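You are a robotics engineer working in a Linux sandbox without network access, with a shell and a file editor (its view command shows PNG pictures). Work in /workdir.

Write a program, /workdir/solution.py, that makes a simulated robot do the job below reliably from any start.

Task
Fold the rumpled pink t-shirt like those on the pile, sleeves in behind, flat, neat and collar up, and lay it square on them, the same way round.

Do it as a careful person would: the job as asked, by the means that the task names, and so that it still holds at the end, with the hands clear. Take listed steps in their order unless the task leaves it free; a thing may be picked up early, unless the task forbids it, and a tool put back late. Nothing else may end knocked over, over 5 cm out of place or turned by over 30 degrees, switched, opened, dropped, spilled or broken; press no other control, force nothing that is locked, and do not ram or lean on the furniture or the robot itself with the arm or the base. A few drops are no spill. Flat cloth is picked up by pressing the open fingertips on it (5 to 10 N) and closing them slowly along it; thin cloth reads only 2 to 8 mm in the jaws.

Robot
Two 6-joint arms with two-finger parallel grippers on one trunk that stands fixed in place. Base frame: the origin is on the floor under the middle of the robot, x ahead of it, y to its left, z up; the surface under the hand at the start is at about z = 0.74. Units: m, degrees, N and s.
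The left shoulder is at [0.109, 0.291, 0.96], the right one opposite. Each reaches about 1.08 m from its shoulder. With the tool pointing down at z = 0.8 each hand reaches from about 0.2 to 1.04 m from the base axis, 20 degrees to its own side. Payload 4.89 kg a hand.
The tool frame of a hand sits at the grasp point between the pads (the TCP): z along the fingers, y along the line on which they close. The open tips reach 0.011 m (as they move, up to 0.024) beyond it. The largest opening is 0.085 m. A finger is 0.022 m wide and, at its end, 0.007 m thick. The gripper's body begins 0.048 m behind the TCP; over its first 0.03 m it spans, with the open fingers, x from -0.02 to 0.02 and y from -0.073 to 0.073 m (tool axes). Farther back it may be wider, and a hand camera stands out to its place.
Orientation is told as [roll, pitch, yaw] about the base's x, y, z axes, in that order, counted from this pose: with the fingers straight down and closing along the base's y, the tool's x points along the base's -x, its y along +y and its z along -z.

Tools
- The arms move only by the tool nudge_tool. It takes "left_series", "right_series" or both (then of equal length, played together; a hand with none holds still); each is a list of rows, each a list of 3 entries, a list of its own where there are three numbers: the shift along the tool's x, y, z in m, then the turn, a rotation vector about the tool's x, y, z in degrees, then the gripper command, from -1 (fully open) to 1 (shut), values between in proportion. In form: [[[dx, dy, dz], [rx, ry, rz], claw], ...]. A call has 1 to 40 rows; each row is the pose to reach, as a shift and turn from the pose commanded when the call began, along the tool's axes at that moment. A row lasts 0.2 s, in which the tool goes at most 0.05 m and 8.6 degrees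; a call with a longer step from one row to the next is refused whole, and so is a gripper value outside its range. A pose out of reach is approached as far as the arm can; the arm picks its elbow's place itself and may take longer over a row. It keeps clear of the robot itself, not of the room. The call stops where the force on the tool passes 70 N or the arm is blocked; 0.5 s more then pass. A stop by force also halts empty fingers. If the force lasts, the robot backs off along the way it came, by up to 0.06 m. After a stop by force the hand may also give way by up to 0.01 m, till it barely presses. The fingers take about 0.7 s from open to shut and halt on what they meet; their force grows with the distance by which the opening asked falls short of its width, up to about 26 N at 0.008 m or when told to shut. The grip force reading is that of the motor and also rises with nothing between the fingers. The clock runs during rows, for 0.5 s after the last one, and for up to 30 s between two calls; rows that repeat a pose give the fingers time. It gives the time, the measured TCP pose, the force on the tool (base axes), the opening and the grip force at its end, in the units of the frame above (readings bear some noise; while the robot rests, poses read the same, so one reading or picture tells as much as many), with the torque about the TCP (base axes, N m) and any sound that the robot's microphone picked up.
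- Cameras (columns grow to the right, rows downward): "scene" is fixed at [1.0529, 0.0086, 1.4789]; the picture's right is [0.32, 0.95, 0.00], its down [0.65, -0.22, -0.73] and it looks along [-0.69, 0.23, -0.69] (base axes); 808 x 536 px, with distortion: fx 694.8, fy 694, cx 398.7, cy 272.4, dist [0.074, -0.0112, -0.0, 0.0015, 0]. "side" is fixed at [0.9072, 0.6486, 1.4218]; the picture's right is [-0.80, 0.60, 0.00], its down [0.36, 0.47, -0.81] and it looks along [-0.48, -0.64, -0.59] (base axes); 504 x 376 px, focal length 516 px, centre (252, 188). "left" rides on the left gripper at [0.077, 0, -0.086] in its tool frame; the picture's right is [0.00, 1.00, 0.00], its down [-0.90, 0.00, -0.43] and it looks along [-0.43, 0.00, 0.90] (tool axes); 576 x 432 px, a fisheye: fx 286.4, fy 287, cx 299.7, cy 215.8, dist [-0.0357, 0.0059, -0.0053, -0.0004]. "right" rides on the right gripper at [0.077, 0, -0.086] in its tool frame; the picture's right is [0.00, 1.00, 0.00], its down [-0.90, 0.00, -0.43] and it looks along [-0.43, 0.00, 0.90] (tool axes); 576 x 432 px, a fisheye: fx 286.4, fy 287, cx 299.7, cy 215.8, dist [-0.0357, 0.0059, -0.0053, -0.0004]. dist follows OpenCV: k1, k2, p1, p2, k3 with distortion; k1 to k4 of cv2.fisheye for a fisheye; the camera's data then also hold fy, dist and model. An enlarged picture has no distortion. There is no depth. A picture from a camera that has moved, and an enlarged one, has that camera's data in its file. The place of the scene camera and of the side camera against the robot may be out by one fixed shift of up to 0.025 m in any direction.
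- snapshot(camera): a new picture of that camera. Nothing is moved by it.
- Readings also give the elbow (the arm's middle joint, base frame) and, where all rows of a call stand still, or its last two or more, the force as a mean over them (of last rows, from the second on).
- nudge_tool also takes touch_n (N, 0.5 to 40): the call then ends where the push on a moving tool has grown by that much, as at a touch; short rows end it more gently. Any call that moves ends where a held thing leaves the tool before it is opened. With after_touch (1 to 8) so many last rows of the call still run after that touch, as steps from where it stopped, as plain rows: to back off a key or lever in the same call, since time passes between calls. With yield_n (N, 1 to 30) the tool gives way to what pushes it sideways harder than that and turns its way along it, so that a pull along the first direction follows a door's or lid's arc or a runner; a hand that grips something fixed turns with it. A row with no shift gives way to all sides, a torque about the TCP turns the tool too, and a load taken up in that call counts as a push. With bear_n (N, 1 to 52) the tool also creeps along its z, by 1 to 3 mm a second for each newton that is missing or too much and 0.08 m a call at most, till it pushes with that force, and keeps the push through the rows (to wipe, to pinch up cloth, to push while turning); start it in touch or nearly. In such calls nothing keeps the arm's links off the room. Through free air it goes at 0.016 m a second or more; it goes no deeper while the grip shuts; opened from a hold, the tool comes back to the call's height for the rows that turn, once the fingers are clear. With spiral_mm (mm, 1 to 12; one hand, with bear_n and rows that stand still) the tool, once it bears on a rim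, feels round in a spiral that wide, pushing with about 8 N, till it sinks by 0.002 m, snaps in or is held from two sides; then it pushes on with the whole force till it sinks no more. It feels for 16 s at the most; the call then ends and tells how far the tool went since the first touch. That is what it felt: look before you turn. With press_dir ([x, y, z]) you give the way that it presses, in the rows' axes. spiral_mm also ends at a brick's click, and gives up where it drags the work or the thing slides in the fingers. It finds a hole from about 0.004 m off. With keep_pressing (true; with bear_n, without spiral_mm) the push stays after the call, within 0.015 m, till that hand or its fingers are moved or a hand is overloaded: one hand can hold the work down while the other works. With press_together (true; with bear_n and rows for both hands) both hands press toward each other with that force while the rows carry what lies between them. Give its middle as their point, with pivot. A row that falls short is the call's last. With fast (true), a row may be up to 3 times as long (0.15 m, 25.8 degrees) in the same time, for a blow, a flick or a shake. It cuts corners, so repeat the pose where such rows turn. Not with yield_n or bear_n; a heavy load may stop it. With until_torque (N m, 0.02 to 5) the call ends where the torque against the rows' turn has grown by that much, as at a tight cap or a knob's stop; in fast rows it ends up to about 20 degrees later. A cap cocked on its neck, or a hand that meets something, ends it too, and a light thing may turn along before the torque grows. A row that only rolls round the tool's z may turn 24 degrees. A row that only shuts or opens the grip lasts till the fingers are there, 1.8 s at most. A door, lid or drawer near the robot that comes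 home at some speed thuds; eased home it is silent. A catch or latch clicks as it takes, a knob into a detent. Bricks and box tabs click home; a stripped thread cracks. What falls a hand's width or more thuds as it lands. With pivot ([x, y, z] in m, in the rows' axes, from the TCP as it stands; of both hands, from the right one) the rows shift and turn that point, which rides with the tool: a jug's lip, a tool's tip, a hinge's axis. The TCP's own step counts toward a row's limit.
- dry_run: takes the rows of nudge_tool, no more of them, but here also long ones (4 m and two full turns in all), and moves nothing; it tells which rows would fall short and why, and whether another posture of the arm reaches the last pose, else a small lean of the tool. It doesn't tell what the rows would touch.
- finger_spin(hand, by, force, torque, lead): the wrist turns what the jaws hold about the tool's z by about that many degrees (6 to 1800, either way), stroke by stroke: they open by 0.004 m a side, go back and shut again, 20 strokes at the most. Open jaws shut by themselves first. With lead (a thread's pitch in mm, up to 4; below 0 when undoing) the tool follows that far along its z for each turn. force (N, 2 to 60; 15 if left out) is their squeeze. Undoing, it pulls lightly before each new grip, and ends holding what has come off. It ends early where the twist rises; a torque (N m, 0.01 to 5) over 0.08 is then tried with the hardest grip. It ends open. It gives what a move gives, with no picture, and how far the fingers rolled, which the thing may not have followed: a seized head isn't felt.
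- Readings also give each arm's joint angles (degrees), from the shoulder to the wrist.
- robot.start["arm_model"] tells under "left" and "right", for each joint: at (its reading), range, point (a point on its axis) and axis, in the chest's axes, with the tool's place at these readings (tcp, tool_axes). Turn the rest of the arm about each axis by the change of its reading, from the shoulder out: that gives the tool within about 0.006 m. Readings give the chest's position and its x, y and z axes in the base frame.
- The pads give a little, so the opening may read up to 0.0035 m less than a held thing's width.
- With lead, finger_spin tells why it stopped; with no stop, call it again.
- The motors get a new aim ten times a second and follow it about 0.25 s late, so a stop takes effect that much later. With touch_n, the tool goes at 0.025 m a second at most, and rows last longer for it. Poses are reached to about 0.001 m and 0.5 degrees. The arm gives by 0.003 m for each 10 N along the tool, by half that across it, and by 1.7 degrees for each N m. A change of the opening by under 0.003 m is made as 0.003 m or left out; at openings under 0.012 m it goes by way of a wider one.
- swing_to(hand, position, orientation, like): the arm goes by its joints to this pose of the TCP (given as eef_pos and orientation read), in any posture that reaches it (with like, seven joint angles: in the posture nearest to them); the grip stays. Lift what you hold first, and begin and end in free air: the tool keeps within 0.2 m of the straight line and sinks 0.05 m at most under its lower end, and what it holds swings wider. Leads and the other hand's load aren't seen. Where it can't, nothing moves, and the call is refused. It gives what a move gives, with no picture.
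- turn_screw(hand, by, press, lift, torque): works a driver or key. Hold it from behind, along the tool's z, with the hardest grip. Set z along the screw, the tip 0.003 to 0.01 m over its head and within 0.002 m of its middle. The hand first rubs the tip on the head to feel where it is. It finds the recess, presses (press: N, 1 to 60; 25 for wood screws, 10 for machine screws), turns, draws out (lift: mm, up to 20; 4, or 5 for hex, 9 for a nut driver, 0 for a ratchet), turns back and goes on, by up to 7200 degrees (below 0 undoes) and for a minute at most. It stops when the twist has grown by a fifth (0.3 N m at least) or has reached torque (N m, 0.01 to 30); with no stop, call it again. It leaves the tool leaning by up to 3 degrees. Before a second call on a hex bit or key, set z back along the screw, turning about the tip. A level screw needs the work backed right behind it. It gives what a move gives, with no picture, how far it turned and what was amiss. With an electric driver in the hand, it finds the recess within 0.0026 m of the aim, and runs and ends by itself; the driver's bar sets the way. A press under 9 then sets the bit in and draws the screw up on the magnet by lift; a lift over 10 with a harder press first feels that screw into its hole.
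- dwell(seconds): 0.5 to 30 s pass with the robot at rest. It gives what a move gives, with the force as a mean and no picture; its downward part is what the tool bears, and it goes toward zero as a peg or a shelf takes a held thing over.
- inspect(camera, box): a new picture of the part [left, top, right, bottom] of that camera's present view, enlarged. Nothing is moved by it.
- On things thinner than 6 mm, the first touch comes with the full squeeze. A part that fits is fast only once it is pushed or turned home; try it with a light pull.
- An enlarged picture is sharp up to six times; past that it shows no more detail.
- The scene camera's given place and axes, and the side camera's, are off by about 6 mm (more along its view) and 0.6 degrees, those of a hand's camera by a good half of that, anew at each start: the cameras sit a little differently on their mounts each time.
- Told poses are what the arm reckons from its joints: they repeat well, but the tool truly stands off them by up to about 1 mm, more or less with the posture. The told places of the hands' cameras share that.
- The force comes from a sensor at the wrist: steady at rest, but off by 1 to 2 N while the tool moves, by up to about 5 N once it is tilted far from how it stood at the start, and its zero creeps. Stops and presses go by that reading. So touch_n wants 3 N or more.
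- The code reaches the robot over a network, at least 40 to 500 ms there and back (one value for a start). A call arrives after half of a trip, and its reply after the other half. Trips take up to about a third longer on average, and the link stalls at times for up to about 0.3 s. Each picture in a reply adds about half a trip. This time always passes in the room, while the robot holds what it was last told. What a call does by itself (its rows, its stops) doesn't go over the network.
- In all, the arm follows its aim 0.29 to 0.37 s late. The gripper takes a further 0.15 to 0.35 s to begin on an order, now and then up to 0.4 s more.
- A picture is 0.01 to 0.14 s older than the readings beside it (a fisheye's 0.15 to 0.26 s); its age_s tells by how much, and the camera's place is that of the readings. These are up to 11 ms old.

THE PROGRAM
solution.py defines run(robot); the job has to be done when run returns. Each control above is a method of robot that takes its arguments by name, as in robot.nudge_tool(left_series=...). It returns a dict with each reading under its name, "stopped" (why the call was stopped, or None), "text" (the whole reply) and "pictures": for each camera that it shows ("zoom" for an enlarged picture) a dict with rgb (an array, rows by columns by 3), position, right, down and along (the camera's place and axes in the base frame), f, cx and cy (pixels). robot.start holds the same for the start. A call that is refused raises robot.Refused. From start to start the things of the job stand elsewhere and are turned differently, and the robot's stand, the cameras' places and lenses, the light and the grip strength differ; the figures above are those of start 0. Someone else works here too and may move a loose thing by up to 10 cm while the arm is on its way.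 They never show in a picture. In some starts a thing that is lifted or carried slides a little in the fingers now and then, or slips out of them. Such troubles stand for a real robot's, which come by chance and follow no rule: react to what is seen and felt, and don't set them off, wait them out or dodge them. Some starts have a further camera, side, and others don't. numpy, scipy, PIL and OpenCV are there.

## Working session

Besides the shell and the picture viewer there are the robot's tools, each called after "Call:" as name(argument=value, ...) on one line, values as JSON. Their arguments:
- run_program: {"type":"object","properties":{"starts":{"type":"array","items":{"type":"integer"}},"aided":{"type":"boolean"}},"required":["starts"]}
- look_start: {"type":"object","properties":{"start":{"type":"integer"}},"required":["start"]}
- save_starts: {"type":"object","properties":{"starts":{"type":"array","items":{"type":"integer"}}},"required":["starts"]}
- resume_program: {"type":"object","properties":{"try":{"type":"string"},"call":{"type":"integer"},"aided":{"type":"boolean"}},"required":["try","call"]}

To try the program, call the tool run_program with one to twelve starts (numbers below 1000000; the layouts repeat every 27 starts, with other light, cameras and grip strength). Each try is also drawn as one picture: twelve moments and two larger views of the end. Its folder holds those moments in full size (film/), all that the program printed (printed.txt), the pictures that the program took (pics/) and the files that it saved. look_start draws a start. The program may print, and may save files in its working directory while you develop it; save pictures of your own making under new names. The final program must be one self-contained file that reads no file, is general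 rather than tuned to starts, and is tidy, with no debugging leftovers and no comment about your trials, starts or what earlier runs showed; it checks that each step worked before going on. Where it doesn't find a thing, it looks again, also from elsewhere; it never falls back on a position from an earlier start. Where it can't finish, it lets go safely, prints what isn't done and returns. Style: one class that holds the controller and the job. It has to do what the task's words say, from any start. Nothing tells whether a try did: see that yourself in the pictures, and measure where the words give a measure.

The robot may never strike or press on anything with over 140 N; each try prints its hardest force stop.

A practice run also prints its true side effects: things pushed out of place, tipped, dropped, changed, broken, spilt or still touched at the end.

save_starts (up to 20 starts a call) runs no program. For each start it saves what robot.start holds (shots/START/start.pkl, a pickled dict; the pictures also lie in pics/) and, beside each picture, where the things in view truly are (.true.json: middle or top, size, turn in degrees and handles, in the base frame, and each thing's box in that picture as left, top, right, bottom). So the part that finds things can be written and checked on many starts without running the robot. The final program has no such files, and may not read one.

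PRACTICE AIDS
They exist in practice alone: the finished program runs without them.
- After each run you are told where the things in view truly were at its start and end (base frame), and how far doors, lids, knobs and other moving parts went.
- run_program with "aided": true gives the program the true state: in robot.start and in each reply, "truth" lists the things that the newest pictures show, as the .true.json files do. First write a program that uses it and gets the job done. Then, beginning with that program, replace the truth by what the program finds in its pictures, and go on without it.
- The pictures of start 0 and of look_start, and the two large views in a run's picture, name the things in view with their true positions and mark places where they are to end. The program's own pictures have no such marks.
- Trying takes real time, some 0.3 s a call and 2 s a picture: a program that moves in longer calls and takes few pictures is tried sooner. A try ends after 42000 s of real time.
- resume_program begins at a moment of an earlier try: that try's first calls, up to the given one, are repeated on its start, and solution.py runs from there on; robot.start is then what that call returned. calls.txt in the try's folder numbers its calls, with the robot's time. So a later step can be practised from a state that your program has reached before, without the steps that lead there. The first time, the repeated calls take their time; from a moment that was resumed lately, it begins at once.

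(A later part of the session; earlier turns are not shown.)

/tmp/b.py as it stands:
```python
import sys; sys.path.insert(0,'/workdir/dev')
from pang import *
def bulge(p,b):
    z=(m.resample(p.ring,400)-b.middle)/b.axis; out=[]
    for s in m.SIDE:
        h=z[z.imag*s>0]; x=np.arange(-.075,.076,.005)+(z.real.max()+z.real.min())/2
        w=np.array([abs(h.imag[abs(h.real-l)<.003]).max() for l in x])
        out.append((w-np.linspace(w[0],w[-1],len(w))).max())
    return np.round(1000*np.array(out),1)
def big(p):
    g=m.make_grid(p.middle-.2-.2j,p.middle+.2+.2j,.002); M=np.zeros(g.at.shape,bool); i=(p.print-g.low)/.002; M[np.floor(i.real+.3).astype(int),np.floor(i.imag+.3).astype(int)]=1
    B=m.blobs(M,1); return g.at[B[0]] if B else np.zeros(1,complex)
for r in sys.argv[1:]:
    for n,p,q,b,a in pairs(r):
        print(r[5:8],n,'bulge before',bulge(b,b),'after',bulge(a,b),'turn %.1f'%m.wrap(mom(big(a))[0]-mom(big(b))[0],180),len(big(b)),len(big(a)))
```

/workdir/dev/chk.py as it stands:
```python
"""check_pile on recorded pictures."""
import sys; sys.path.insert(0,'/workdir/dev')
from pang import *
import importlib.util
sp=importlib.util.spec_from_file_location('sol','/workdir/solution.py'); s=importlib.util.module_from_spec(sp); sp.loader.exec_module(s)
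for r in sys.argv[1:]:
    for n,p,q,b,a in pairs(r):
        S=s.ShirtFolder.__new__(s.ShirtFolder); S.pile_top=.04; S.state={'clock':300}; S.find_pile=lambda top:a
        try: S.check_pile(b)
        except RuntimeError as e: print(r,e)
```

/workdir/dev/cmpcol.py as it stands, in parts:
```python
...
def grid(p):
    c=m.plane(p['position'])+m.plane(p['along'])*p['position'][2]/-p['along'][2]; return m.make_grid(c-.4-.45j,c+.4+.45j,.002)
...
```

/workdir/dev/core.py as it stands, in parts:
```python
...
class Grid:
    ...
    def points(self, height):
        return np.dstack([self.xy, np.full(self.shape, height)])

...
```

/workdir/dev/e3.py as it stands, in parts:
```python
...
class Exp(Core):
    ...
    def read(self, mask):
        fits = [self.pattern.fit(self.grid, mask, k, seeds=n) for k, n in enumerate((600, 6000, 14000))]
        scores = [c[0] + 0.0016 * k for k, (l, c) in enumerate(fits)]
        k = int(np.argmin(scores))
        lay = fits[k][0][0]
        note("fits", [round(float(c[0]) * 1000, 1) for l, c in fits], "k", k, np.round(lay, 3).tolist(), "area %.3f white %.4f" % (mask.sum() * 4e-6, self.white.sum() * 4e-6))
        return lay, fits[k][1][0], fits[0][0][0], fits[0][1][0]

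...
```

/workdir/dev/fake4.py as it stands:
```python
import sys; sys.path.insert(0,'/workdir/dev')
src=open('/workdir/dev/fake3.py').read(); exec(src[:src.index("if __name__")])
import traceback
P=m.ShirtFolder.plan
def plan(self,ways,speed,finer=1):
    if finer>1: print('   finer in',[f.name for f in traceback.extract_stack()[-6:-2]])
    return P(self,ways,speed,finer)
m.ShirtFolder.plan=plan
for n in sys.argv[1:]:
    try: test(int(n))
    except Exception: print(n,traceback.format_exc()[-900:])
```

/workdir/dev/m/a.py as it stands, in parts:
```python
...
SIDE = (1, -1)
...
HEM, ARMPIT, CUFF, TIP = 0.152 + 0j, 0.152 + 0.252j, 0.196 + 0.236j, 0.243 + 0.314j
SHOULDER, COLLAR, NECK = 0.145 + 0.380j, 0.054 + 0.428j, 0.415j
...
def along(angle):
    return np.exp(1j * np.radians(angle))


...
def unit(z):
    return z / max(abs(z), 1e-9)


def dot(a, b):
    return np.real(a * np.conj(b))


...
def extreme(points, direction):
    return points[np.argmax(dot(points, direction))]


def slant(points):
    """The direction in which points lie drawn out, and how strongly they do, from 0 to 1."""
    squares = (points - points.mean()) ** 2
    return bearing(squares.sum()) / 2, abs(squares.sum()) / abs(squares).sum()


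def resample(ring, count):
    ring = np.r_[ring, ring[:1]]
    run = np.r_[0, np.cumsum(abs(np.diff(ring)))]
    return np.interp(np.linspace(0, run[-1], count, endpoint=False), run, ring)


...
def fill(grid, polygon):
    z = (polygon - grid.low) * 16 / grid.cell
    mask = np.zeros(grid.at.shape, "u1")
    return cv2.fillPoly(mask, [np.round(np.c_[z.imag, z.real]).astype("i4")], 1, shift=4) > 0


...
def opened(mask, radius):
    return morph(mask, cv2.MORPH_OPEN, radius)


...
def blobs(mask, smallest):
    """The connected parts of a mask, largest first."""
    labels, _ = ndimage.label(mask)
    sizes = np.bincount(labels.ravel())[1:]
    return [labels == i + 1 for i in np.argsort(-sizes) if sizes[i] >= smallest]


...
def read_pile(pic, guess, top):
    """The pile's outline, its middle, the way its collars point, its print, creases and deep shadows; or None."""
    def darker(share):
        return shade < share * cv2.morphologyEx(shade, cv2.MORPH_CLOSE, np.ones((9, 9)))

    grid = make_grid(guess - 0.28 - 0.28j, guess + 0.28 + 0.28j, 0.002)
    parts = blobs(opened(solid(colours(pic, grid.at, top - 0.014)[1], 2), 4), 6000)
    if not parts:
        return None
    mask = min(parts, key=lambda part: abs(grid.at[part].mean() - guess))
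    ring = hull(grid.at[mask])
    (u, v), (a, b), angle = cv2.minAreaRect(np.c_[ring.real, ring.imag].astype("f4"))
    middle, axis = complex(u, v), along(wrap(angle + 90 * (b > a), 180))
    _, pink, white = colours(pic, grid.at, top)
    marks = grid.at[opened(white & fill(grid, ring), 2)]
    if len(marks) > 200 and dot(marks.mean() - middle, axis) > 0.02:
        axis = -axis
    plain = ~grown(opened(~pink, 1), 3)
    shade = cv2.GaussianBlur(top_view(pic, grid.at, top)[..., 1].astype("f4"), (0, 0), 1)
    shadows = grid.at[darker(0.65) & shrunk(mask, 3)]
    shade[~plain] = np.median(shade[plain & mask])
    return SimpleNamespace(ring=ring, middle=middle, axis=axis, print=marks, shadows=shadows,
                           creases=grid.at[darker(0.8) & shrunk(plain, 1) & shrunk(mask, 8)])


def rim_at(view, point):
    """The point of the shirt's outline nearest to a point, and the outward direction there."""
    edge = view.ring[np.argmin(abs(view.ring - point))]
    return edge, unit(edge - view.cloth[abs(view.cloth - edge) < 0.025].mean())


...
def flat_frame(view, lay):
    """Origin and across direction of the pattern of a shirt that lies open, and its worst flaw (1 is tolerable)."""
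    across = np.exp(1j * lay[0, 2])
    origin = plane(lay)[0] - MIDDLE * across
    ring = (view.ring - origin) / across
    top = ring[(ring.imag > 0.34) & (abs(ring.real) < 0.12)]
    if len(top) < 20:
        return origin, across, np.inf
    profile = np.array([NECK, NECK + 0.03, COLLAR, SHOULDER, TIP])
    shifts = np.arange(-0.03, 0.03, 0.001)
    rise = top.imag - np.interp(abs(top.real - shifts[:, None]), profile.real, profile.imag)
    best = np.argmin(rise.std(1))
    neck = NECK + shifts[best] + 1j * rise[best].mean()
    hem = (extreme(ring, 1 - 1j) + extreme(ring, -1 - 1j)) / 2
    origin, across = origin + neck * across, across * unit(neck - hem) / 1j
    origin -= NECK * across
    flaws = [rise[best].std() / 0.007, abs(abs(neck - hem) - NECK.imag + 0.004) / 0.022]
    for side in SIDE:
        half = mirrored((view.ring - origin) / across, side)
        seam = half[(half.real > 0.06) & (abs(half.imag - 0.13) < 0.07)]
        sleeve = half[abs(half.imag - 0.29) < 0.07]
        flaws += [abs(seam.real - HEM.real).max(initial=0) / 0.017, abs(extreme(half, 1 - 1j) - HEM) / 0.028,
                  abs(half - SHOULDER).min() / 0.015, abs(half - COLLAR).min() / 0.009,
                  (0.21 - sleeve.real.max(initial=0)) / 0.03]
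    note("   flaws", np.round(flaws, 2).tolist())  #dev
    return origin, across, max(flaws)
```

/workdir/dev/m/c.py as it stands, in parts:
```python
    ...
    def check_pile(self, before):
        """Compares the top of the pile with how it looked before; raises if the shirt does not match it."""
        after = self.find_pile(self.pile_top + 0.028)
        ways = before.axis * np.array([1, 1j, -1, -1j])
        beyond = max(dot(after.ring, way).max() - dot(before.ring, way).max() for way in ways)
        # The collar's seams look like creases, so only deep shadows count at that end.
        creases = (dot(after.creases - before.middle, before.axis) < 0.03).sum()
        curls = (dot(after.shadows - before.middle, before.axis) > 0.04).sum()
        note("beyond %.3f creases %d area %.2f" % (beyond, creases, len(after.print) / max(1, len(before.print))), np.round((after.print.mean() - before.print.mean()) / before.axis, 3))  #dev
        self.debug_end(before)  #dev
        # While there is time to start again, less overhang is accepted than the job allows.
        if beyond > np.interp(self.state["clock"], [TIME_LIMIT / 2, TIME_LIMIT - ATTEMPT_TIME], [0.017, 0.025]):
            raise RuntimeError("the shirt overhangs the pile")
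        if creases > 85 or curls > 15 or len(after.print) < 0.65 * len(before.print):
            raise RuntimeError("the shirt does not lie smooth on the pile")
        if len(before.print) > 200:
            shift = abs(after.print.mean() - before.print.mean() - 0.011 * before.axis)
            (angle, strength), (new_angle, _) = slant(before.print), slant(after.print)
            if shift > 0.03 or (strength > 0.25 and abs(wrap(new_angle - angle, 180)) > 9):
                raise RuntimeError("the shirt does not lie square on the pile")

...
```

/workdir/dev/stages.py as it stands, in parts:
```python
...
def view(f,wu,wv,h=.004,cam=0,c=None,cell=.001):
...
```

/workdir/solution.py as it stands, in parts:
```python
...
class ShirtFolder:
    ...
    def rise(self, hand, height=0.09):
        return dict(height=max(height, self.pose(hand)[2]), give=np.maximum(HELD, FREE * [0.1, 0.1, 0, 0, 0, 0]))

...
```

```bash
cd /workdir && python3 - <<'E'
s=open('dev/m/a.py').read()
def rep(old,new):
    global s
    assert s.count(old)==1,old
    s=s.replace(old,new)
rep('''def slant(points):''','''def nearest(points, point):
    return points[np.argmin(abs(points - point))]


def slant(points):''')
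rep('''    edge = view.ring[np.argmin(abs(view.ring - point))]
''','''    edge = nearest(view.ring, point)
''')
rep('''    marks = grid.at[opened(white & fill(grid, ring), 2)]
''','''    patches = blobs(opened(white & fill(grid, ring), 2), 1)
    marks = grid.at[patches[0]] if patches else np.zeros(0, complex)
''')
rep('''def rim_at(view, point):''','''def bulge(pile, side):
    """How far a long side of the pile stands out beyond the straight line between its ends."""
    ring = (resample(pile.ring, 400) - pile.middle) / pile.axis
    edge = ring[(side * ring.imag > 0) & (abs(ring.real) < 0.075)]
    first, last = extreme(edge, -1), extreme(edge, 1)
    return abs(((edge - first) / unit(last - first)).imag).max()


def rim_at(view, point):''')
rep('''    flaws = [rise[best].std() / 0.007, abs(abs(neck - hem) - NECK.imag + 0.004) / 0.022]
''','''    flaws, rounding = [rise[best].std() / 0.007, abs(abs(neck - hem) - NECK.imag + 0.004) / 0.022], 0.0
''')
rep('''(0.21 - sleeve.real.max(initial=0)) / 0.03]
''','''(0.21 - sleeve.real.max(initial=0)) / 0.03]
        corner = complex(nearest(half, HEM + 0.07j).real, nearest(half, 0.07).imag)
        rounding += dot(corner - extreme(half, 1 - 1j), along(-45))
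    # Where the hem's lower layer is turned under, only its rounded corners show it.
    flaws.append(rounding / 0.018)
''')
open('dev/m/a.py','w').write(s)
s=open('dev/m/c.py').read()
rep('''        if creases > 85 or''','''        if max(bulge(after, side) for side in SIDE) > 0.012:
            raise RuntimeError("a part of the shirt sticks out")
        if creases > 85 or''')
open('dev/m/c.py','w').write(s)
E
./mk.sh final && diff dev/final_027.py solution.py; awk 'length>120' solution.py | wc -l
sed -i 's/S.check_pile(b)/S.check_pile(b)/; s/for n,p,q,b,a in pairs(r):/for n,p,q,b,a in pairs(r):\n        b=s.read_pile(p,b.middle,.042); a=s.read_pile(q,b.middle,.068); bl=max(s.bulge(a,k) for k in s.SIDE)\n        if bl>.009: print(r,"bulge %.4f"%bl)/' dev/chk.py
(OMP_NUM_THREADS=1 python3 dev/flats.py runs/018_* runs/019_* runs/020_* >/tmp/f1.txt 2>&1 &) ; OMP_NUM_THREADS=1 python3 dev/flats.py runs/022_* runs/028_* > /tmp/f2.txt; python3 dev/chk.py runs/018_* runs/019_* runs/020_* runs/022_* runs/028_* 2>&1; cat /tmp/f1.txt /tmp/f2.txt | sort -k10 -n -r | head -12
```

```text
83a84,87
> def nearest(points, point):
>     return points[np.argmin(abs(points - point))]
> 
> 
278c282,283
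<     marks = grid.at[opened(white & fill(grid, ring), 2)]
---
>     patches = blobs(opened(white & fill(grid, ring), 2), 1)
>     marks = grid.at[patches[0]] if patches else np.zeros(0, complex)
288a294,301
> def bulge(pile, side):
>     """How far a long side of the pile stands out beyond the straight line between its ends."""
>     ring = (resample(pile.ring, 400) - pile.middle) / pile.axis
>     edge = ring[(side * ring.imag > 0) & (abs(ring.real) < 0.075)]
>     first, last = extreme(edge, -1), extreme(edge, 1)
>     return abs(((edge - first) / unit(last - first)).imag).max()
> 
> 
291c304
<     edge = view.ring[np.argmin(abs(view.ring - point))]
---
>     edge = nearest(view.ring, point)
411c424
<     flaws = [rise[best].std() / 0.007, abs(abs(neck - hem) - NECK.imag + 0.004) / 0.022]
---
>     flaws, rounding = [rise[best].std() / 0.007, abs(abs(neck - hem) - NECK.imag + 0.004) / 0.022], 0.0
418a432,435
>         corner = complex(nearest(half, HEM + 0.07j).real, nearest(half, 0.07).imag)
>         rounding += dot(corner - extreme(half, 1 - 1j), along(-45))
>     # Where the hem's lower layer is turned under, only its rounded corners show it.
>     flaws.append(rounding / 0.018)
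1242a1260,1261
>         if max(bulge(after, side) for side in SIDE) > 0.012:
>             raise RuntimeError("a part of the shirt sticks out")
0
runs/018_start275276 bulge 0.0105
runs/018_start275276 the shirt does not lie square on the pile
runs/018_start294046 the shirt does not lie smooth on the pile
runs/018_start684266 bulge 0.0092
runs/018_start912441 the shirt overhangs the pile
runs/019_start236181 the shirt overhangs the pile
runs/019_start522577 the shirt overhangs the pile
runs/019_start684729 the shirt overhangs the pile
runs/020_start159721 the shirt overhangs the pile
runs/020_start206607 the shirt does not lie smooth on the pile
runs/022_start353028 the shirt does not lie square on the pile
runs/022_start638613 the shirt overhangs the pile
runs/028_start149483 bulge 0.0155
runs/028_start149483 a part of the shirt sticks out
runs/028_start84702 the shirt does not lie square on the pile
round  18.4  15.5 sum  33.9 028 149483 196 flaw 1.95 hem 11 [7. 4. 5. 4. 8.] area 0.1443
round   3.0   4.8 sum   7.9 018 294046 88 flaw 1.75 hem 8 [18. 14.  7.  7.  5.] area 0.1399
round  14.6  11.3 sum  25.9 022 353028 89 flaw 1.41 hem 19 [5. 5. 3. 1. 6.] area 0.1404
round   1.1  11.4 sum  12.5 018 609145 87 flaw 1.33 hem 10 [14. 11.  5.  1. -2.] area 0.1418
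round   4.5   4.9 sum   9.4 020 294544 98 flaw 1.29 hem 2 [ 3. -1. -4. -5. -3.] area 0.1472
round   6.6  16.6 sum  23.2 019 684729 86 flaw 1.24 hem 14 [15.  9.  2. -0. -2.] area 0.1448
round   9.3   4.6 sum  13.9 028 323448 151 flaw 1.10 hem -12 [-16. -14. -16. -16. -19.] area 0.1507
round   2.3  12.2 sum  14.5 022 503452 89 flaw 1.10 hem 5 [10. 12.  4. -1. -5.] area 0.1418
round   5.8  11.0 sum  16.8 018 917826 88 flaw 1.02 hem 4 [ 6.  1. -2. -3. -4.] area 0.1437
round   3.1  14.5 sum  17.6 028 786680 89 flaw 1.02 hem 7 [5. 6. 4. 2. 2.] area 0.1420
round   7.2   9.3 sum  16.5 020 486758 90 flaw 0.96 hem -1 [ 2. -2. -6. -8. -8.] area 0.1478
round   6.2   7.1 sum  13.3 022  68794 88 flaw 0.96 hem 4 [ 6.  2. -2. -4. -3.] area 0.1433
```

```bash
cd /workdir && cp solution.py dev/final_029.py && (OMP_NUM_THREADS=1 timeout 300 python3 dev/fake4.py 0 3 4 > /tmp/f1.txt 2>&1 &) ; OMP_NUM_THREADS=1 timeout 300 python3 dev/fake4.py 14 16 22 > /tmp/f2.txt 2>&1; sleep 5; cat /tmp/f1.txt /tmp/f2.txt; python3 -m pyflakes solution.py 2>&1 | head; python3 - <<'E'
import glob,random,collections
used=set(range(29))|{54}|{int(r.split('start')[1]) for r in glob.glob('/workdir/runs/*_start*')}
c=collections.Counter(int(r.split('start')[1])%27 for r in glob.glob('/workdir/runs/0[12][0-9]_start*') if r.split('/')[-1][:3] in('019','020','022','028'))
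random.seed(29)
rest=sorted((l for l in range(27) if l not in(3,11)),key=lambda l:(c[l],random.random()))[:10]
L=[3,11]+rest; random.shuffle(L); out=[]
for l in L:
    while True:
        n=random.randrange(1000,37000)*27+l
        if n not in used and n<1000000: out.append(n); break
print(L,out)
E
```

```text
The shirt lies folded on the pile.
0 clock 215 cpu 10
The shirt lies folded on the pile.
3 clock 215 cpu 8
The shirt lies folded on the pile.
4 clock 218 cpu 11
The shirt lies folded on the pile.
14 clock 218 cpu 12
The shirt lies folded on the pile.
16 clock 216 cpu 9
The shirt lies folded on the pile.
22 clock 215 cpu 8
python3.13: No module named pyflakes
[3, 25, 21, 11, 14, 2, 24, 19, 22, 26, 9, 7] [861114, 729997, 202521, 676820, 273146, 494264, 292434, 629821, 149575, 731024, 315963, 761488]
```

Call:
run_program(starts=[861114,729997,202521,676820,273146,494264,292434,629821,149575,731024,315963,761488], aided=false)

```text
start 861114: the program ran to its end; ended at 250 s after 116 calls; force stops 0; side effects: none; picture: runs/029_start861114/film.png
truly, at the start (base frame, m): pink t-shirt middle [0.442, 0.066, 0.77], its own corners (two of the hem, then the upper outer ends) [[0.41, 0.084, 0.741], [0.43, 0.139, 0.742], [0.405, 0.106, 0.763], [0.475, 0.059, 0.741]], the middle of its top edge [0.487, 0.121, 0.743], 21% lying open; star pane middle [0.647, 0.397, 0.798], turned 90.0 degrees; moon pane middle [0.733, 0.397, 0.798], turned 90.0 degrees; folded pink t-shirt middle [0.459, 0.304, 0.771], turned -105.0 degrees; folded pink t-shirt middle [0.455, 0.295, 0.75], turned -107.0 degrees; house pane middle [0.647, 0.513, 0.798], turned 90.0 degrees; pane rack middle [0.69, 0.455, 0.751], turned 90.0 degrees; tree pane middle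 [0.733, 0.513, 0.798], turned 90.0 degrees
truly, at the end (base frame, m): pink t-shirt middle [0.435, 0.306, 0.794], its own corners (two of the hem, then the upper outer ends) [[0.53, 0.306, 0.788], [0.506, 0.259, 0.791], [0.491, 0.331, 0.801], [0.421, 0.272, 0.79]], the middle of its top edge [0.556, 0.29, 0.786], 28% lying open; folded pink t-shirt middle [0.459, 0.304, 0.771], turned -105.0 degrees; folded pink t-shirt middle [0.455, 0.295, 0.75], turned -107.0 degrees; star pane middle [0.647, 0.397, 0.798], turned 90.0 degrees; moon pane middle [0.733, 0.397, 0.798], turned 90.0 degrees; house pane middle [0.647, 0.513, 0.798], turned 90.0 degrees; pane rack middle [0.69, 0.455, 0.751], turned 90.0 degrees; tree pane middle [0.733, 0.513, 0.798], turned 90.0 degrees
The shirt lies folded on the pile.

start 729997: the program ran to its end; ended at 540 s after 258 calls; force stops 0; side effects: none; picture: runs/029_start729997/film.png
truly, at the start (base frame, m): pink t-shirt middle [0.463, -0.017, 0.77], its own corners (two of the hem, then the upper outer ends) [[0.43, 0.0, 0.741], [0.448, 0.056, 0.742], [0.424, 0.022, 0.763], [0.496, -0.022, 0.741]], the middle of its top edge [0.505, 0.041, 0.743], 21% lying open; star pane middle [0.647, 0.397, 0.798], turned 90.0 degrees; moon pane middle [0.733, 0.397, 0.798], turned 90.0 degrees; house pane middle [0.647, 0.513, 0.798], turned 90.0 degrees; tree pane middle [0.733, 0.513, 0.798], turned 90.0 degrees; pane rack middle [0.69, 0.455, 0.751], turned 90.0 degrees; folded pink t-shirt middle [0.435, 0.382, 0.771], turned -91.0 degrees; folded pink t-shirt middle [0.433, 0.371, 0.75], turned -94.0 degrees
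truly, at the end (base frame, m): pink t-shirt middle [0.43, 0.379, 0.794], its own corners (two of the hem, then the upper outer ends) [[0.519, 0.421, 0.786], [0.489, 0.359, 0.787], [0.463, 0.416, 0.794], [0.459, 0.335, 0.792]], the middle of its top edge [0.55, 0.36, 0.778], 28% lying open; folded pink t-shirt middle [0.435, 0.382, 0.771], turned -91.0 degrees; folded pink t-shirt middle [0.433, 0.371, 0.75], turned -94.0 degrees; star pane middle [0.647, 0.397, 0.798], turned 90.0 degrees; house pane middle [0.647, 0.513, 0.798], turned 90.0 degrees; moon pane middle [0.733, 0.397, 0.798], turned 90.0 degrees; pane rack middle [0.69, 0.455, 0.751], turned 90.0 degrees; tree pane middle [0.733, 0.513, 0.798], turned 90.0 degrees; leaflet middle [0.396, 0.72, 0.873], turned 90.0 degrees
Starting again, as the shirt does not lie smooth on the pile
The shirt lies folded on the pile.

start 202521: the program ran to its end; ended at 251 s after 116 calls; force stops 0; side effects: none; picture: runs/029_start202521/film.png
truly, at the start (base frame, m): pink t-shirt middle [0.684, 0.192, 0.77], its own corners (two of the hem, then the upper outer ends) [[0.652, 0.209, 0.741], [0.671, 0.265, 0.742], [0.646, 0.231, 0.763], [0.718, 0.186, 0.741]], the middle of its top edge [0.728, 0.249, 0.742], 21% lying open; folded pink t-shirt middle [0.728, 0.44, 0.771], turned -84.0 degrees; folded pink t-shirt middle [0.73, 0.435, 0.75], turned -87.0 degrees
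truly, at the end (base frame, m): pink t-shirt middle [0.723, 0.437, 0.794], its own corners (two of the hem, then the upper outer ends) [[0.82, 0.491, 0.789], [0.816, 0.414, 0.791], [0.756, 0.463, 0.791], [0.743, 0.421, 0.789]], the middle of its top edge [0.837, 0.445, 0.783], 29% lying open; folded pink t-shirt middle [0.728, 0.44, 0.771], turned -84.0 degrees; folded pink t-shirt middle [0.73, 0.435, 0.75], turned -87.0 degrees; star pane middle [0.897, 0.547, 0.798], turned 90.0 degrees; moon pane middle [0.983, 0.547, 0.798], turned 90.0 degrees; house pane middle [0.897, 0.663, 0.798], turned 90.0 degrees; pane rack middle [0.94, 0.605, 0.751], turned 90.0 degrees; tree pane middle [0.983, 0.663, 0.798], turned 90.0 degrees
The shirt lies folded on the pile.

start 676820: the program ran to its end; ended at 248 s after 116 calls; force stops 0; side effects: none; picture: runs/029_start676820/film.png
truly, at the start (base frame, m): pink t-shirt middle [0.425, -0.154, 0.77], its own corners (two of the hem, then the upper outer ends) [[0.398, -0.129, 0.741], [0.43, -0.08, 0.742], [0.398, -0.106, 0.763], [0.456, -0.168, 0.741]], the middle of its top edge [0.481, -0.11, 0.743], 21% lying open; star pane middle [0.597, 0.247, 0.798], turned 90.0 degrees; moon pane middle [0.683, 0.247, 0.798], turned 90.0 degrees; folded pink t-shirt middle [0.405, 0.195, 0.771], turned -75.0 degrees; folded pink t-shirt middle [0.407, 0.193, 0.75], turned -77.0 degrees; house pane middle [0.597, 0.363, 0.798], turned 90.0 degrees; pane rack middle [0.64, 0.305, 0.751], turned 90.0 degrees; tree pane middle [0.683, 0.363, 0.798], turned 90.0 degrees
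truly, at the end (base frame, m): pink t-shirt middle [0.389, 0.182, 0.796], its own corners (two of the hem, then the upper outer ends) [[0.474, 0.252, 0.79], [0.462, 0.154, 0.789], [0.435, 0.192, 0.791], [0.426, 0.123, 0.797]], the middle of its top edge [0.498, 0.232, 0.783], 26% lying open; folded pink t-shirt middle [0.405, 0.195, 0.771], turned -75.0 degrees; folded pink t-shirt middle [0.407, 0.193, 0.75], turned -77.0 degrees; star pane middle [0.597, 0.247, 0.798], turned 90.0 degrees; house pane middle [0.597, 0.363, 0.798], turned 90.0 degrees; moon pane middle [0.683, 0.247, 0.798], turned 90.0 degrees; pane rack middle [0.64, 0.305, 0.751], turned 90.0 degrees; tree pane middle [0.683, 0.363, 0.798], turned 90.0 degrees
The shirt lies folded on the pile.

start 273146: the program ran to its end; ended at 322 s after 140 calls; force stops 0; side effects: none; picture: runs/029_start273146/film.png
truly, at the start (base frame, m): pink t-shirt middle [0.797, 0.055, 0.77], its own corners (two of the hem, then the upper outer ends) [[0.761, 0.053, 0.741], [0.748, 0.11, 0.742], [0.744, 0.069, 0.763], [0.829, 0.068, 0.741]], the middle of its top edge [0.805, 0.126, 0.743], 21% lying open; folded pink t-shirt middle [0.758, 0.369, 0.771], turned -91.0 degrees; folded pink t-shirt middle [0.757, 0.359, 0.75], turned -94.0 degrees
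truly, at the end (base frame, m): pink t-shirt middle [0.755, 0.365, 0.796], its own corners (two of the hem, then the upper outer ends) [[0.874, 0.413, 0.791], [0.862, 0.328, 0.79], [0.77, 0.389, 0.796], [0.758, 0.332, 0.79]], the middle of its top edge [0.855, 0.36, 0.799], 26% lying open; folded pink t-shirt middle [0.758, 0.369, 0.771], turned -91.0 degrees; folded pink t-shirt middle [0.757, 0.359, 0.75], turned -94.0 degrees; star pane middle [0.947, 0.447, 0.798], turned 90.0 degrees; moon pane middle [1.033, 0.447, 0.798], turned 90.0 degrees; house pane middle [0.947, 0.563, 0.798], turned 90.0 degrees; pane rack middle [0.99, 0.505, 0.751], turned 90.0 degrees; tree pane middle [1.033, 0.563, 0.798], turned 90.0 degrees
Starting again, as the arms find no clear way
The shirt lies folded on the pile.

start 494264: the program ran to its end; ended at 238 s after 116 calls; force stops 0; side effects: none; picture: runs/029_start494264/film.png
truly, at the start (base frame, m): pink t-shirt middle [0.709, -0.049, 0.77], its own corners (two of the hem, then the upper outer ends) [[0.673, -0.044, 0.741], [0.673, 0.015, 0.742], [0.66, -0.025, 0.763], [0.743, -0.044, 0.741]], the middle of its top edge [0.731, 0.019, 0.743], 21% lying open; folded pink t-shirt middle [0.725, 0.391, 0.771], turned -94.0 degrees; folded pink t-shirt middle [0.723, 0.379, 0.75], turned -97.0 degrees; star pane middle [0.897, 0.397, 0.798], turned 90.0 degrees
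truly, at the end (base frame, m): pink t-shirt middle [0.723, 0.386, 0.794], its own corners (two of the hem, then the upper outer ends) [[0.823, 0.431, 0.783], [0.808, 0.351, 0.791], [0.755, 0.409, 0.798], [0.739, 0.336, 0.79]], the middle of its top edge [0.836, 0.379, 0.783], 27% lying open; folded pink t-shirt middle [0.725, 0.391, 0.771], turned -94.0 degrees; star pane middle [0.897, 0.397, 0.798], turned 90.0 degrees; folded pink t-shirt middle [0.723, 0.379, 0.75], turned -97.0 degrees; house pane middle [0.897, 0.513, 0.798], turned 90.0 degrees; moon pane middle [0.983, 0.397, 0.798], turned 90.0 degrees; pane rack middle [0.94, 0.455, 0.751], turned 90.0 degrees; tree pane middle [0.983, 0.513, 0.798], turned 90.0 degrees; leaflet middle [0.646, 0.72, 0.873], turned 90.0 degrees
The shirt lies folded on the pile.

start 292434: the program ran to its end; ended at 261 s after 115 calls; force stops 0; side effects: none; picture: runs/029_start292434/film.png
truly, at the start (base frame, m): pink t-shirt middle [0.651, 0.125, 0.77], its own corners (two of the hem, then the upper outer ends) [[0.624, 0.149, 0.741], [0.656, 0.199, 0.742], [0.624, 0.172, 0.763], [0.682, 0.111, 0.741]], the middle of its top edge [0.707, 0.17, 0.743], 21% lying open; folded pink t-shirt middle [0.596, 0.478, 0.771], turned -82.0 degrees; folded pink t-shirt middle [0.598, 0.475, 0.75], turned -85.0 degrees; star pane middle [0.797, 0.547, 0.798], turned 90.0 degrees; house pane middle [0.797, 0.663, 0.798], turned 90.0 degrees; moon pane middle [0.883, 0.547, 0.798], turned 90.0 degrees; pane rack middle [0.84, 0.605, 0.751], turned 90.0 degrees; tree pane middle [0.883, 0.663, 0.798], turned 90.0 degrees; leaflet middle [0.546, 0.87, 0.873], turned 90.0 degrees
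truly, at the end (base frame, m): pink t-shirt middle [0.59, 0.475, 0.794], its own corners (two of the hem, then the upper outer ends) [[0.666, 0.516, 0.785], [0.664, 0.461, 0.783], [0.645, 0.527, 0.807], [0.618, 0.485, 0.787]], the middle of its top edge [0.715, 0.484, 0.78], 29% lying open; folded pink t-shirt middle [0.596, 0.478, 0.771], turned -82.0 degrees; folded pink t-shirt middle [0.598, 0.475, 0.75], turned -85.0 degrees; star pane middle [0.797, 0.547, 0.798], turned 90.0 degrees; house pane middle [0.797, 0.663, 0.798], turned 90.0 degrees; moon pane middle [0.883, 0.547, 0.798], turned 90.0 degrees; pane rack middle [0.84, 0.605, 0.751], turned 90.0 degrees; tree pane middle [0.883, 0.663, 0.798], turned 90.0 degrees
The shirt lies folded on the pile.

start 629821: the program ran to its end; ended at 274 s after 116 calls; force stops 0; side effects: none; picture: runs/029_start629821/film.png
truly, at the start (base frame, m): pink t-shirt middle [0.637, 0.212, 0.77], its own corners (two of the hem, then the upper outer ends) [[0.602, 0.223, 0.741], [0.61, 0.281, 0.742], [0.592, 0.243, 0.763], [0.671, 0.212, 0.741]], the middle of its top edge [0.669, 0.276, 0.743], 21% lying open; folded pink t-shirt middle [0.652, 0.492, 0.771], turned -87.0 degrees; folded pink t-shirt middle [0.653, 0.485, 0.75], turned -89.0 degrees; star pane middle [0.847, 0.547, 0.798], turned 90.0 degrees; moon pane middle [0.933, 0.547, 0.798], turned 90.0 degrees; house pane middle [0.847, 0.663, 0.798], turned 90.0 degrees; pane rack middle [0.89, 0.605, 0.751], turned 90.0 degrees
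truly, at the end (base frame, m): pink t-shirt middle [0.649, 0.492, 0.795], its own corners (two of the hem, then the upper outer ends) [[0.743, 0.517, 0.788], [0.746, 0.457, 0.786], [0.68, 0.521, 0.802], [0.664, 0.47, 0.788]], the middle of its top edge [0.762, 0.5, 0.783], 27% lying open; folded pink t-shirt middle [0.652, 0.492, 0.771], turned -87.0 degrees; folded pink t-shirt middle [0.653, 0.485, 0.75], turned -89.0 degrees; star pane middle [0.847, 0.547, 0.798], turned 90.0 degrees; house pane middle [0.847, 0.663, 0.798], turned 90.0 degrees; moon pane middle [0.933, 0.547, 0.798], turned 90.0 degrees; pane rack middle [0.89, 0.605, 0.751], turned 90.0 degrees; tree pane middle [0.933, 0.663, 0.798], turned 90.0 degrees
The shirt lies folded on the pile.

start 149575: the program ran to its end; ended at 281 s after 134 calls; force stops 0; side effects: none; picture: runs/029_start149575/film.png
truly, at the start (base frame, m): pink t-shirt middle [0.332, 0.07, 0.77], its own corners (two of the hem, then the upper outer ends) [[0.298, 0.083, 0.741], [0.31, 0.141, 0.742], [0.29, 0.104, 0.763], [0.366, 0.069, 0.741]], the middle of its top edge [0.368, 0.132, 0.743], 21% lying open; moon pane middle [0.633, 0.397, 0.798], turned 90.0 degrees; star pane middle [0.547, 0.397, 0.798], turned 90.0 degrees; tree pane middle [0.633, 0.513, 0.798], turned 90.0 degrees; house pane middle [0.547, 0.513, 0.798], turned 90.0 degrees; pane rack middle [0.59, 0.455, 0.751], turned 90.0 degrees; folded pink t-shirt middle [0.346, 0.346, 0.771], turned -90.0 degrees; folded pink t-shirt middle [0.345, 0.336, 0.75], turned -93.0 degrees
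truly, at the end (base frame, m): pink t-shirt middle [0.322, 0.342, 0.795], its own corners (two of the hem, then the upper outer ends) [[0.429, 0.374, 0.793], [0.425, 0.307, 0.789], [0.359, 0.4, 0.797], [0.34, 0.283, 0.792]], the middle of its top edge [0.434, 0.335, 0.79], 25% lying open; folded pink t-shirt middle [0.346, 0.346, 0.771], turned -90.0 degrees; folded pink t-shirt middle [0.345, 0.336, 0.75], turned -93.0 degrees; star pane middle [0.547, 0.397, 0.798], turned 90.0 degrees; house pane middle [0.547, 0.513, 0.798], turned 90.0 degrees; moon pane middle [0.633, 0.397, 0.798], turned 90.0 degrees; pane rack middle [0.59, 0.455, 0.751], turned 90.0 degrees; tree pane middle [0.633, 0.513, 0.798], turned 90.0 degrees
The shirt lies folded on the pile.

start 731024: the program ran to its end; ended at 243 s after 116 calls; force stops 0; side effects: none; picture: runs/029_start731024/film.png
truly, at the start (base frame, m): pink t-shirt middle [0.637, 0.177, 0.77], its own corners (two of the hem, then the upper outer ends) [[0.6, 0.178, 0.741], [0.592, 0.236, 0.742], [0.585, 0.195, 0.763], [0.669, 0.187, 0.741]], the middle of its top edge [0.65, 0.247, 0.743], 21% lying open; folded pink t-shirt middle [0.621, 0.46, 0.771], turned -86.0 degrees; folded pink t-shirt middle [0.623, 0.454, 0.75], turned -89.0 degrees; star pane middle [0.797, 0.497, 0.798], turned 90.0 degrees; house pane middle [0.797, 0.613, 0.798], turned 90.0 degrees; moon pane middle [0.883, 0.497, 0.798], turned 90.0 degrees; pane rack middle [0.84, 0.555, 0.751], turned 90.0 degrees; tree pane middle [0.883, 0.613, 0.798], turned 90.0 degrees; leaflet middle [0.546, 0.82, 0.873], turned 90.0 degrees
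truly, at the end (base frame, m): pink t-shirt middle [0.616, 0.458, 0.795], its own corners (two of the hem, then the upper outer ends) [[0.717, 0.539, 0.786], [0.692, 0.406, 0.788], [0.651, 0.509, 0.805], [0.648, 0.416, 0.798]], the middle of its top edge [0.727, 0.469, 0.783], 27% lying open; folded pink t-shirt middle [0.621, 0.46, 0.771], turned -86.0 degrees; folded pink t-shirt middle [0.623, 0.454, 0.75], turned -89.0 degrees; star pane middle [0.797, 0.497, 0.798], turned 90.0 degrees; house pane middle [0.797, 0.613, 0.798], turned 90.0 degrees; moon pane middle [0.883, 0.497, 0.798], turned 90.0 degrees; pane rack middle [0.84, 0.555, 0.751], turned 90.0 degrees; tree pane middle [0.883, 0.613, 0.798], turned 90.0 degrees
The shirt lies folded on the pile.

start 315963: the program ran to its end; ended at 250 s after 116 calls; force stops 0; side effects: none; picture: runs/029_start315963/film.png
truly, at the start (base frame, m): pink t-shirt middle [0.446, -0.036, 0.77], its own corners (two of the hem, then the upper outer ends) [[0.414, -0.018, 0.741], [0.434, 0.037, 0.742], [0.408, 0.004, 0.763], [0.479, -0.042, 0.741]], the middle of its top edge [0.49, 0.02, 0.743], 21% lying open; star pane middle [0.647, 0.397, 0.798], turned 90.0 degrees; moon pane middle [0.733, 0.397, 0.798], turned 90.0 degrees; folded pink t-shirt middle [0.477, 0.326, 0.771], turned -85.0 degrees; house pane middle [0.647, 0.513, 0.798], turned 90.0 degrees; folded pink t-shirt middle [0.479, 0.32, 0.75], turned -87.0 degrees; pane rack middle [0.69, 0.455, 0.751], turned 90.0 degrees; tree pane middle [0.733, 0.513, 0.798], turned 90.0 degrees
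truly, at the end (base frame, m): pink t-shirt middle [0.464, 0.326, 0.796], its own corners (two of the hem, then the upper outer ends) [[0.528, 0.399, 0.783], [0.532, 0.287, 0.787], [0.507, 0.366, 0.799], [0.495, 0.292, 0.795]], the middle of its top edge [0.588, 0.345, 0.783], 29% lying open; folded pink t-shirt middle [0.477, 0.326, 0.771], turned -85.0 degrees; folded pink t-shirt middle [0.479, 0.32, 0.75], turned -87.0 degrees; star pane middle [0.647, 0.397, 0.798], turned 90.0 degrees; moon pane middle [0.733, 0.397, 0.798], turned 90.0 degrees; house pane middle [0.647, 0.513, 0.798], turned 90.0 degrees; pane rack middle [0.69, 0.455, 0.751], turned 90.0 degrees; tree pane middle [0.733, 0.513, 0.798], turned 90.0 degrees
The shirt lies folded on the pile.

start 761488: the program ran to its end; ended at 242 s after 116 calls; force stops 0; side effects: none; picture: runs/029_start761488/film.png
truly, at the start (base frame, m): pink t-shirt middle [0.676, 0.039, 0.77], its own corners (two of the hem, then the upper outer ends) [[0.649, 0.063, 0.741], [0.681, 0.113, 0.742], [0.649, 0.086, 0.763], [0.707, 0.025, 0.741]], the middle of its top edge [0.732, 0.084, 0.743], 21% lying open; folded pink t-shirt middle [0.628, 0.336, 0.771], turned -88.0 degrees; folded pink t-shirt middle [0.627, 0.328, 0.75], turned -91.0 degrees; star pane middle [0.797, 0.447, 0.798], turned 90.0 degrees; house pane middle [0.797, 0.563, 0.798], turned 90.0 degrees; moon pane middle [0.883, 0.447, 0.798], turned 90.0 degrees; pane rack middle [0.84, 0.505, 0.751], turned 90.0 degrees
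truly, at the end (base frame, m): pink t-shirt middle [0.621, 0.341, 0.795], its own corners (two of the hem, then the upper outer ends) [[0.709, 0.35, 0.789], [0.708, 0.262, 0.792], [0.64, 0.386, 0.811], [0.629, 0.375, 0.79]], the middle of its top edge [0.746, 0.344, 0.782], 29% lying open; folded pink t-shirt middle [0.628, 0.336, 0.771], turned -88.0 degrees; folded pink t-shirt middle [0.627, 0.328, 0.75], turned -91.0 degrees; star pane middle [0.797, 0.447, 0.798], turned 90.0 degrees; moon pane middle [0.883, 0.447, 0.798], turned 90.0 degrees; house pane middle [0.797, 0.563, 0.798], turned 90.0 degrees; pane rack middle [0.84, 0.505, 0.751], turned 90.0 degrees; tree pane middle [0.883, 0.563, 0.798], turned 90.0 degrees
The shirt lies folded on the pile.
```

```bash
cd /workdir && cmp solution.py dev/final_029.py && python3 dev/fin3.py runs/029_* && python3 /tmp/b.py runs/029_* 2>/dev/null; ls runs/029_start273146/pics/*.png | sed 's/.*\///' | tr '\n' ' '; echo; sed -n 72,140p runs/029_start273146/calls.txt | tr '\n' ';'
```

```text
149575 beyond far/left/near/right [-8, -12, 8, 6] print shift (-7-9j)
202521 beyond far/left/near/right [4, 2, 0, 14] print shift (8-2j)
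273146 beyond far/left/near/right [6, 0, -4, 6] print shift (-2-8j)
292434 beyond far/left/near/right [9, -4, 4, 8] print shift (17-8j)
315963 beyond far/left/near/right [8, 5, 7, 3] print shift (9+6j)
494264 beyond far/left/near/right [9, -5, -1, 13] print shift (11-5j)
629821 beyond far/left/near/right [6, 3, -3, -1] print shift (11+5j)
676820 beyond far/left/near/right [4, -8, 17, 2] print shift (7+2j)
729997 beyond far/left/near/right [-6, 6, 8, -2] print shift (5+26j)
729997 beyond far/left/near/right [11, -9, 2, 8] print shift (23-14j)
731024 beyond far/left/near/right [5, -1, -2, 6] print shift (12-1j)
761488 beyond far/left/near/right [14, 3, -3, 11] print shift (11+10j)
861114 beyond far/left/near/right [-3, -5, 11, 9] print shift (-5-4j)
029 149575 bulge before [1.4 1.1] after [1.6 3. ] turn -4.7 1330 1198
029 202521 bulge before [1.1 2. ] after [3.8 1.6] turn -1.4 1363 1318
029 273146 bulge before [2.2 2.6] after [5.1 4.4] turn -3.2 1338 1189
029 292434 bulge before [1.3 2.1] after [3.  3.2] turn -4.3 1286 1274
029 315963 bulge before [1.2 1.8] after [5.5 5.2] turn 2.8 1277 1196
029 494264 bulge before [1.3 2.7] after [3.2 3.1] turn -0.1 1430 1302
029 629821 bulge before [1.8 2. ] after [5.6 1.5] turn 0.3 1194 1214
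029 676820 bulge before [1.7 1.9] after [1.9 6.6] turn 6.4 1127 1022
029 729997 bulge before [1.2 2. ] after [0.6 3.5] turn -1.6 1193 1151
029 729997 bulge before [1.2 1.9] after [1.3 3.5] turn -4.8 1191 1119
029 731024 bulge before [1.3 1.5] after [3.7 3.9] turn 1.7 1293 1251
029 761488 bulge before [1.5 1.5] after [5.8 9.5] turn -1.4 1329 1233
029 861114 bulge before [1.7 1.9] after [5.7 4.5] turn 6.7 1188 1114
000_left.png 000_right.png 000_scene.png 000_side.png 002_left.png 003_right.png 016_left.png 017_right.png 023_right.png 029_left.png 040_left.png 041_right.png 052_left.png 053_right.png 065_left.png 066_right.png 077_left.png 078_right.png 088_left.png 089_right.png 096_left.png 097_right.png 107_left.png 108_right.png 118_left.png 119_right.png 126_right.png 130_left.png 131_right.png 138_left.png 143_left.png 144_right.png 151_left.png 153_left.png 159_left.png 160_right.png 169_right.png 175_left.png 
72 172.9 s snapshot;73 173.2 s snapshot;74 176.2 s nudge_tool;75 178.9 s nudge_tool;76 181.9 s nudge_tool;77 184.5 s nudge_tool;78 189.1 s nudge_tool;79 191.6 s nudge_tool;80 194.2 s nudge_tool;81 194.4 s snapshot;82 194.7 s snapshot;83 198.1 s nudge_tool;84 200.8 s nudge_tool;85 203.9 s nudge_tool;86 206.9 s nudge_tool;87 211.4 s nudge_tool;88 213.3 s nudge_tool;89 215.6 s nudge_tool;90 215.8 s snapshot;91 216.0 s snapshot;92 220.6 s nudge_tool;93 223.4 s nudge_tool;94 227.3 s nudge_tool;95 229.2 s nudge_tool;96 231.1 s nudge_tool;97 231.2 s snapshot;98 232.6 s nudge_tool;99 234.7 s nudge_tool;100 236.5 s nudge_tool;101 236.7 s snapshot;102 237.0 s snapshot;103 241.3 s nudge_tool;104 244.0 s nudge_tool;105 247.8 s nudge_tool;106 249.7 s nudge_tool;107 251.6 s nudge_tool;108 251.8 s snapshot;109 253.3 s nudge_tool;110 255.1 s nudge_tool;111 257.0 s nudge_tool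;112 257.2 s snapshot;113 257.4 s snapshot;114 260.2 s nudge_tool;115 262.9 s nudge_tool;116 267.4 s nudge_tool;117 269.2 s nudge_tool;118 271.2 s nudge_tool;119 271.6 s snapshot;120 274.3 s nudge_tool;121 274.5 s snapshot;122 276.8 s nudge_tool;123 280.1 s nudge_tool;124 281.6 s nudge_tool;125 283.6 s nudge_tool;126 283.8 s snapshot;127 284.0 s snapshot;128 286.8 s nudge_tool;129 289.4 s nudge_tool;130 292.0 s nudge_tool;131 296.4 s nudge_tool;132 300.3 s nudge_tool;133 302.2 s nudge_tool;134 305.5 s nudge_tool;135 305.6 s snapshot;136 307.9 s nudge_tool;137 318.3 s nudge_tool;138 320.4 s nudge_tool;139 321.9 s nudge_tool;140 322.0 s snapshot;
```

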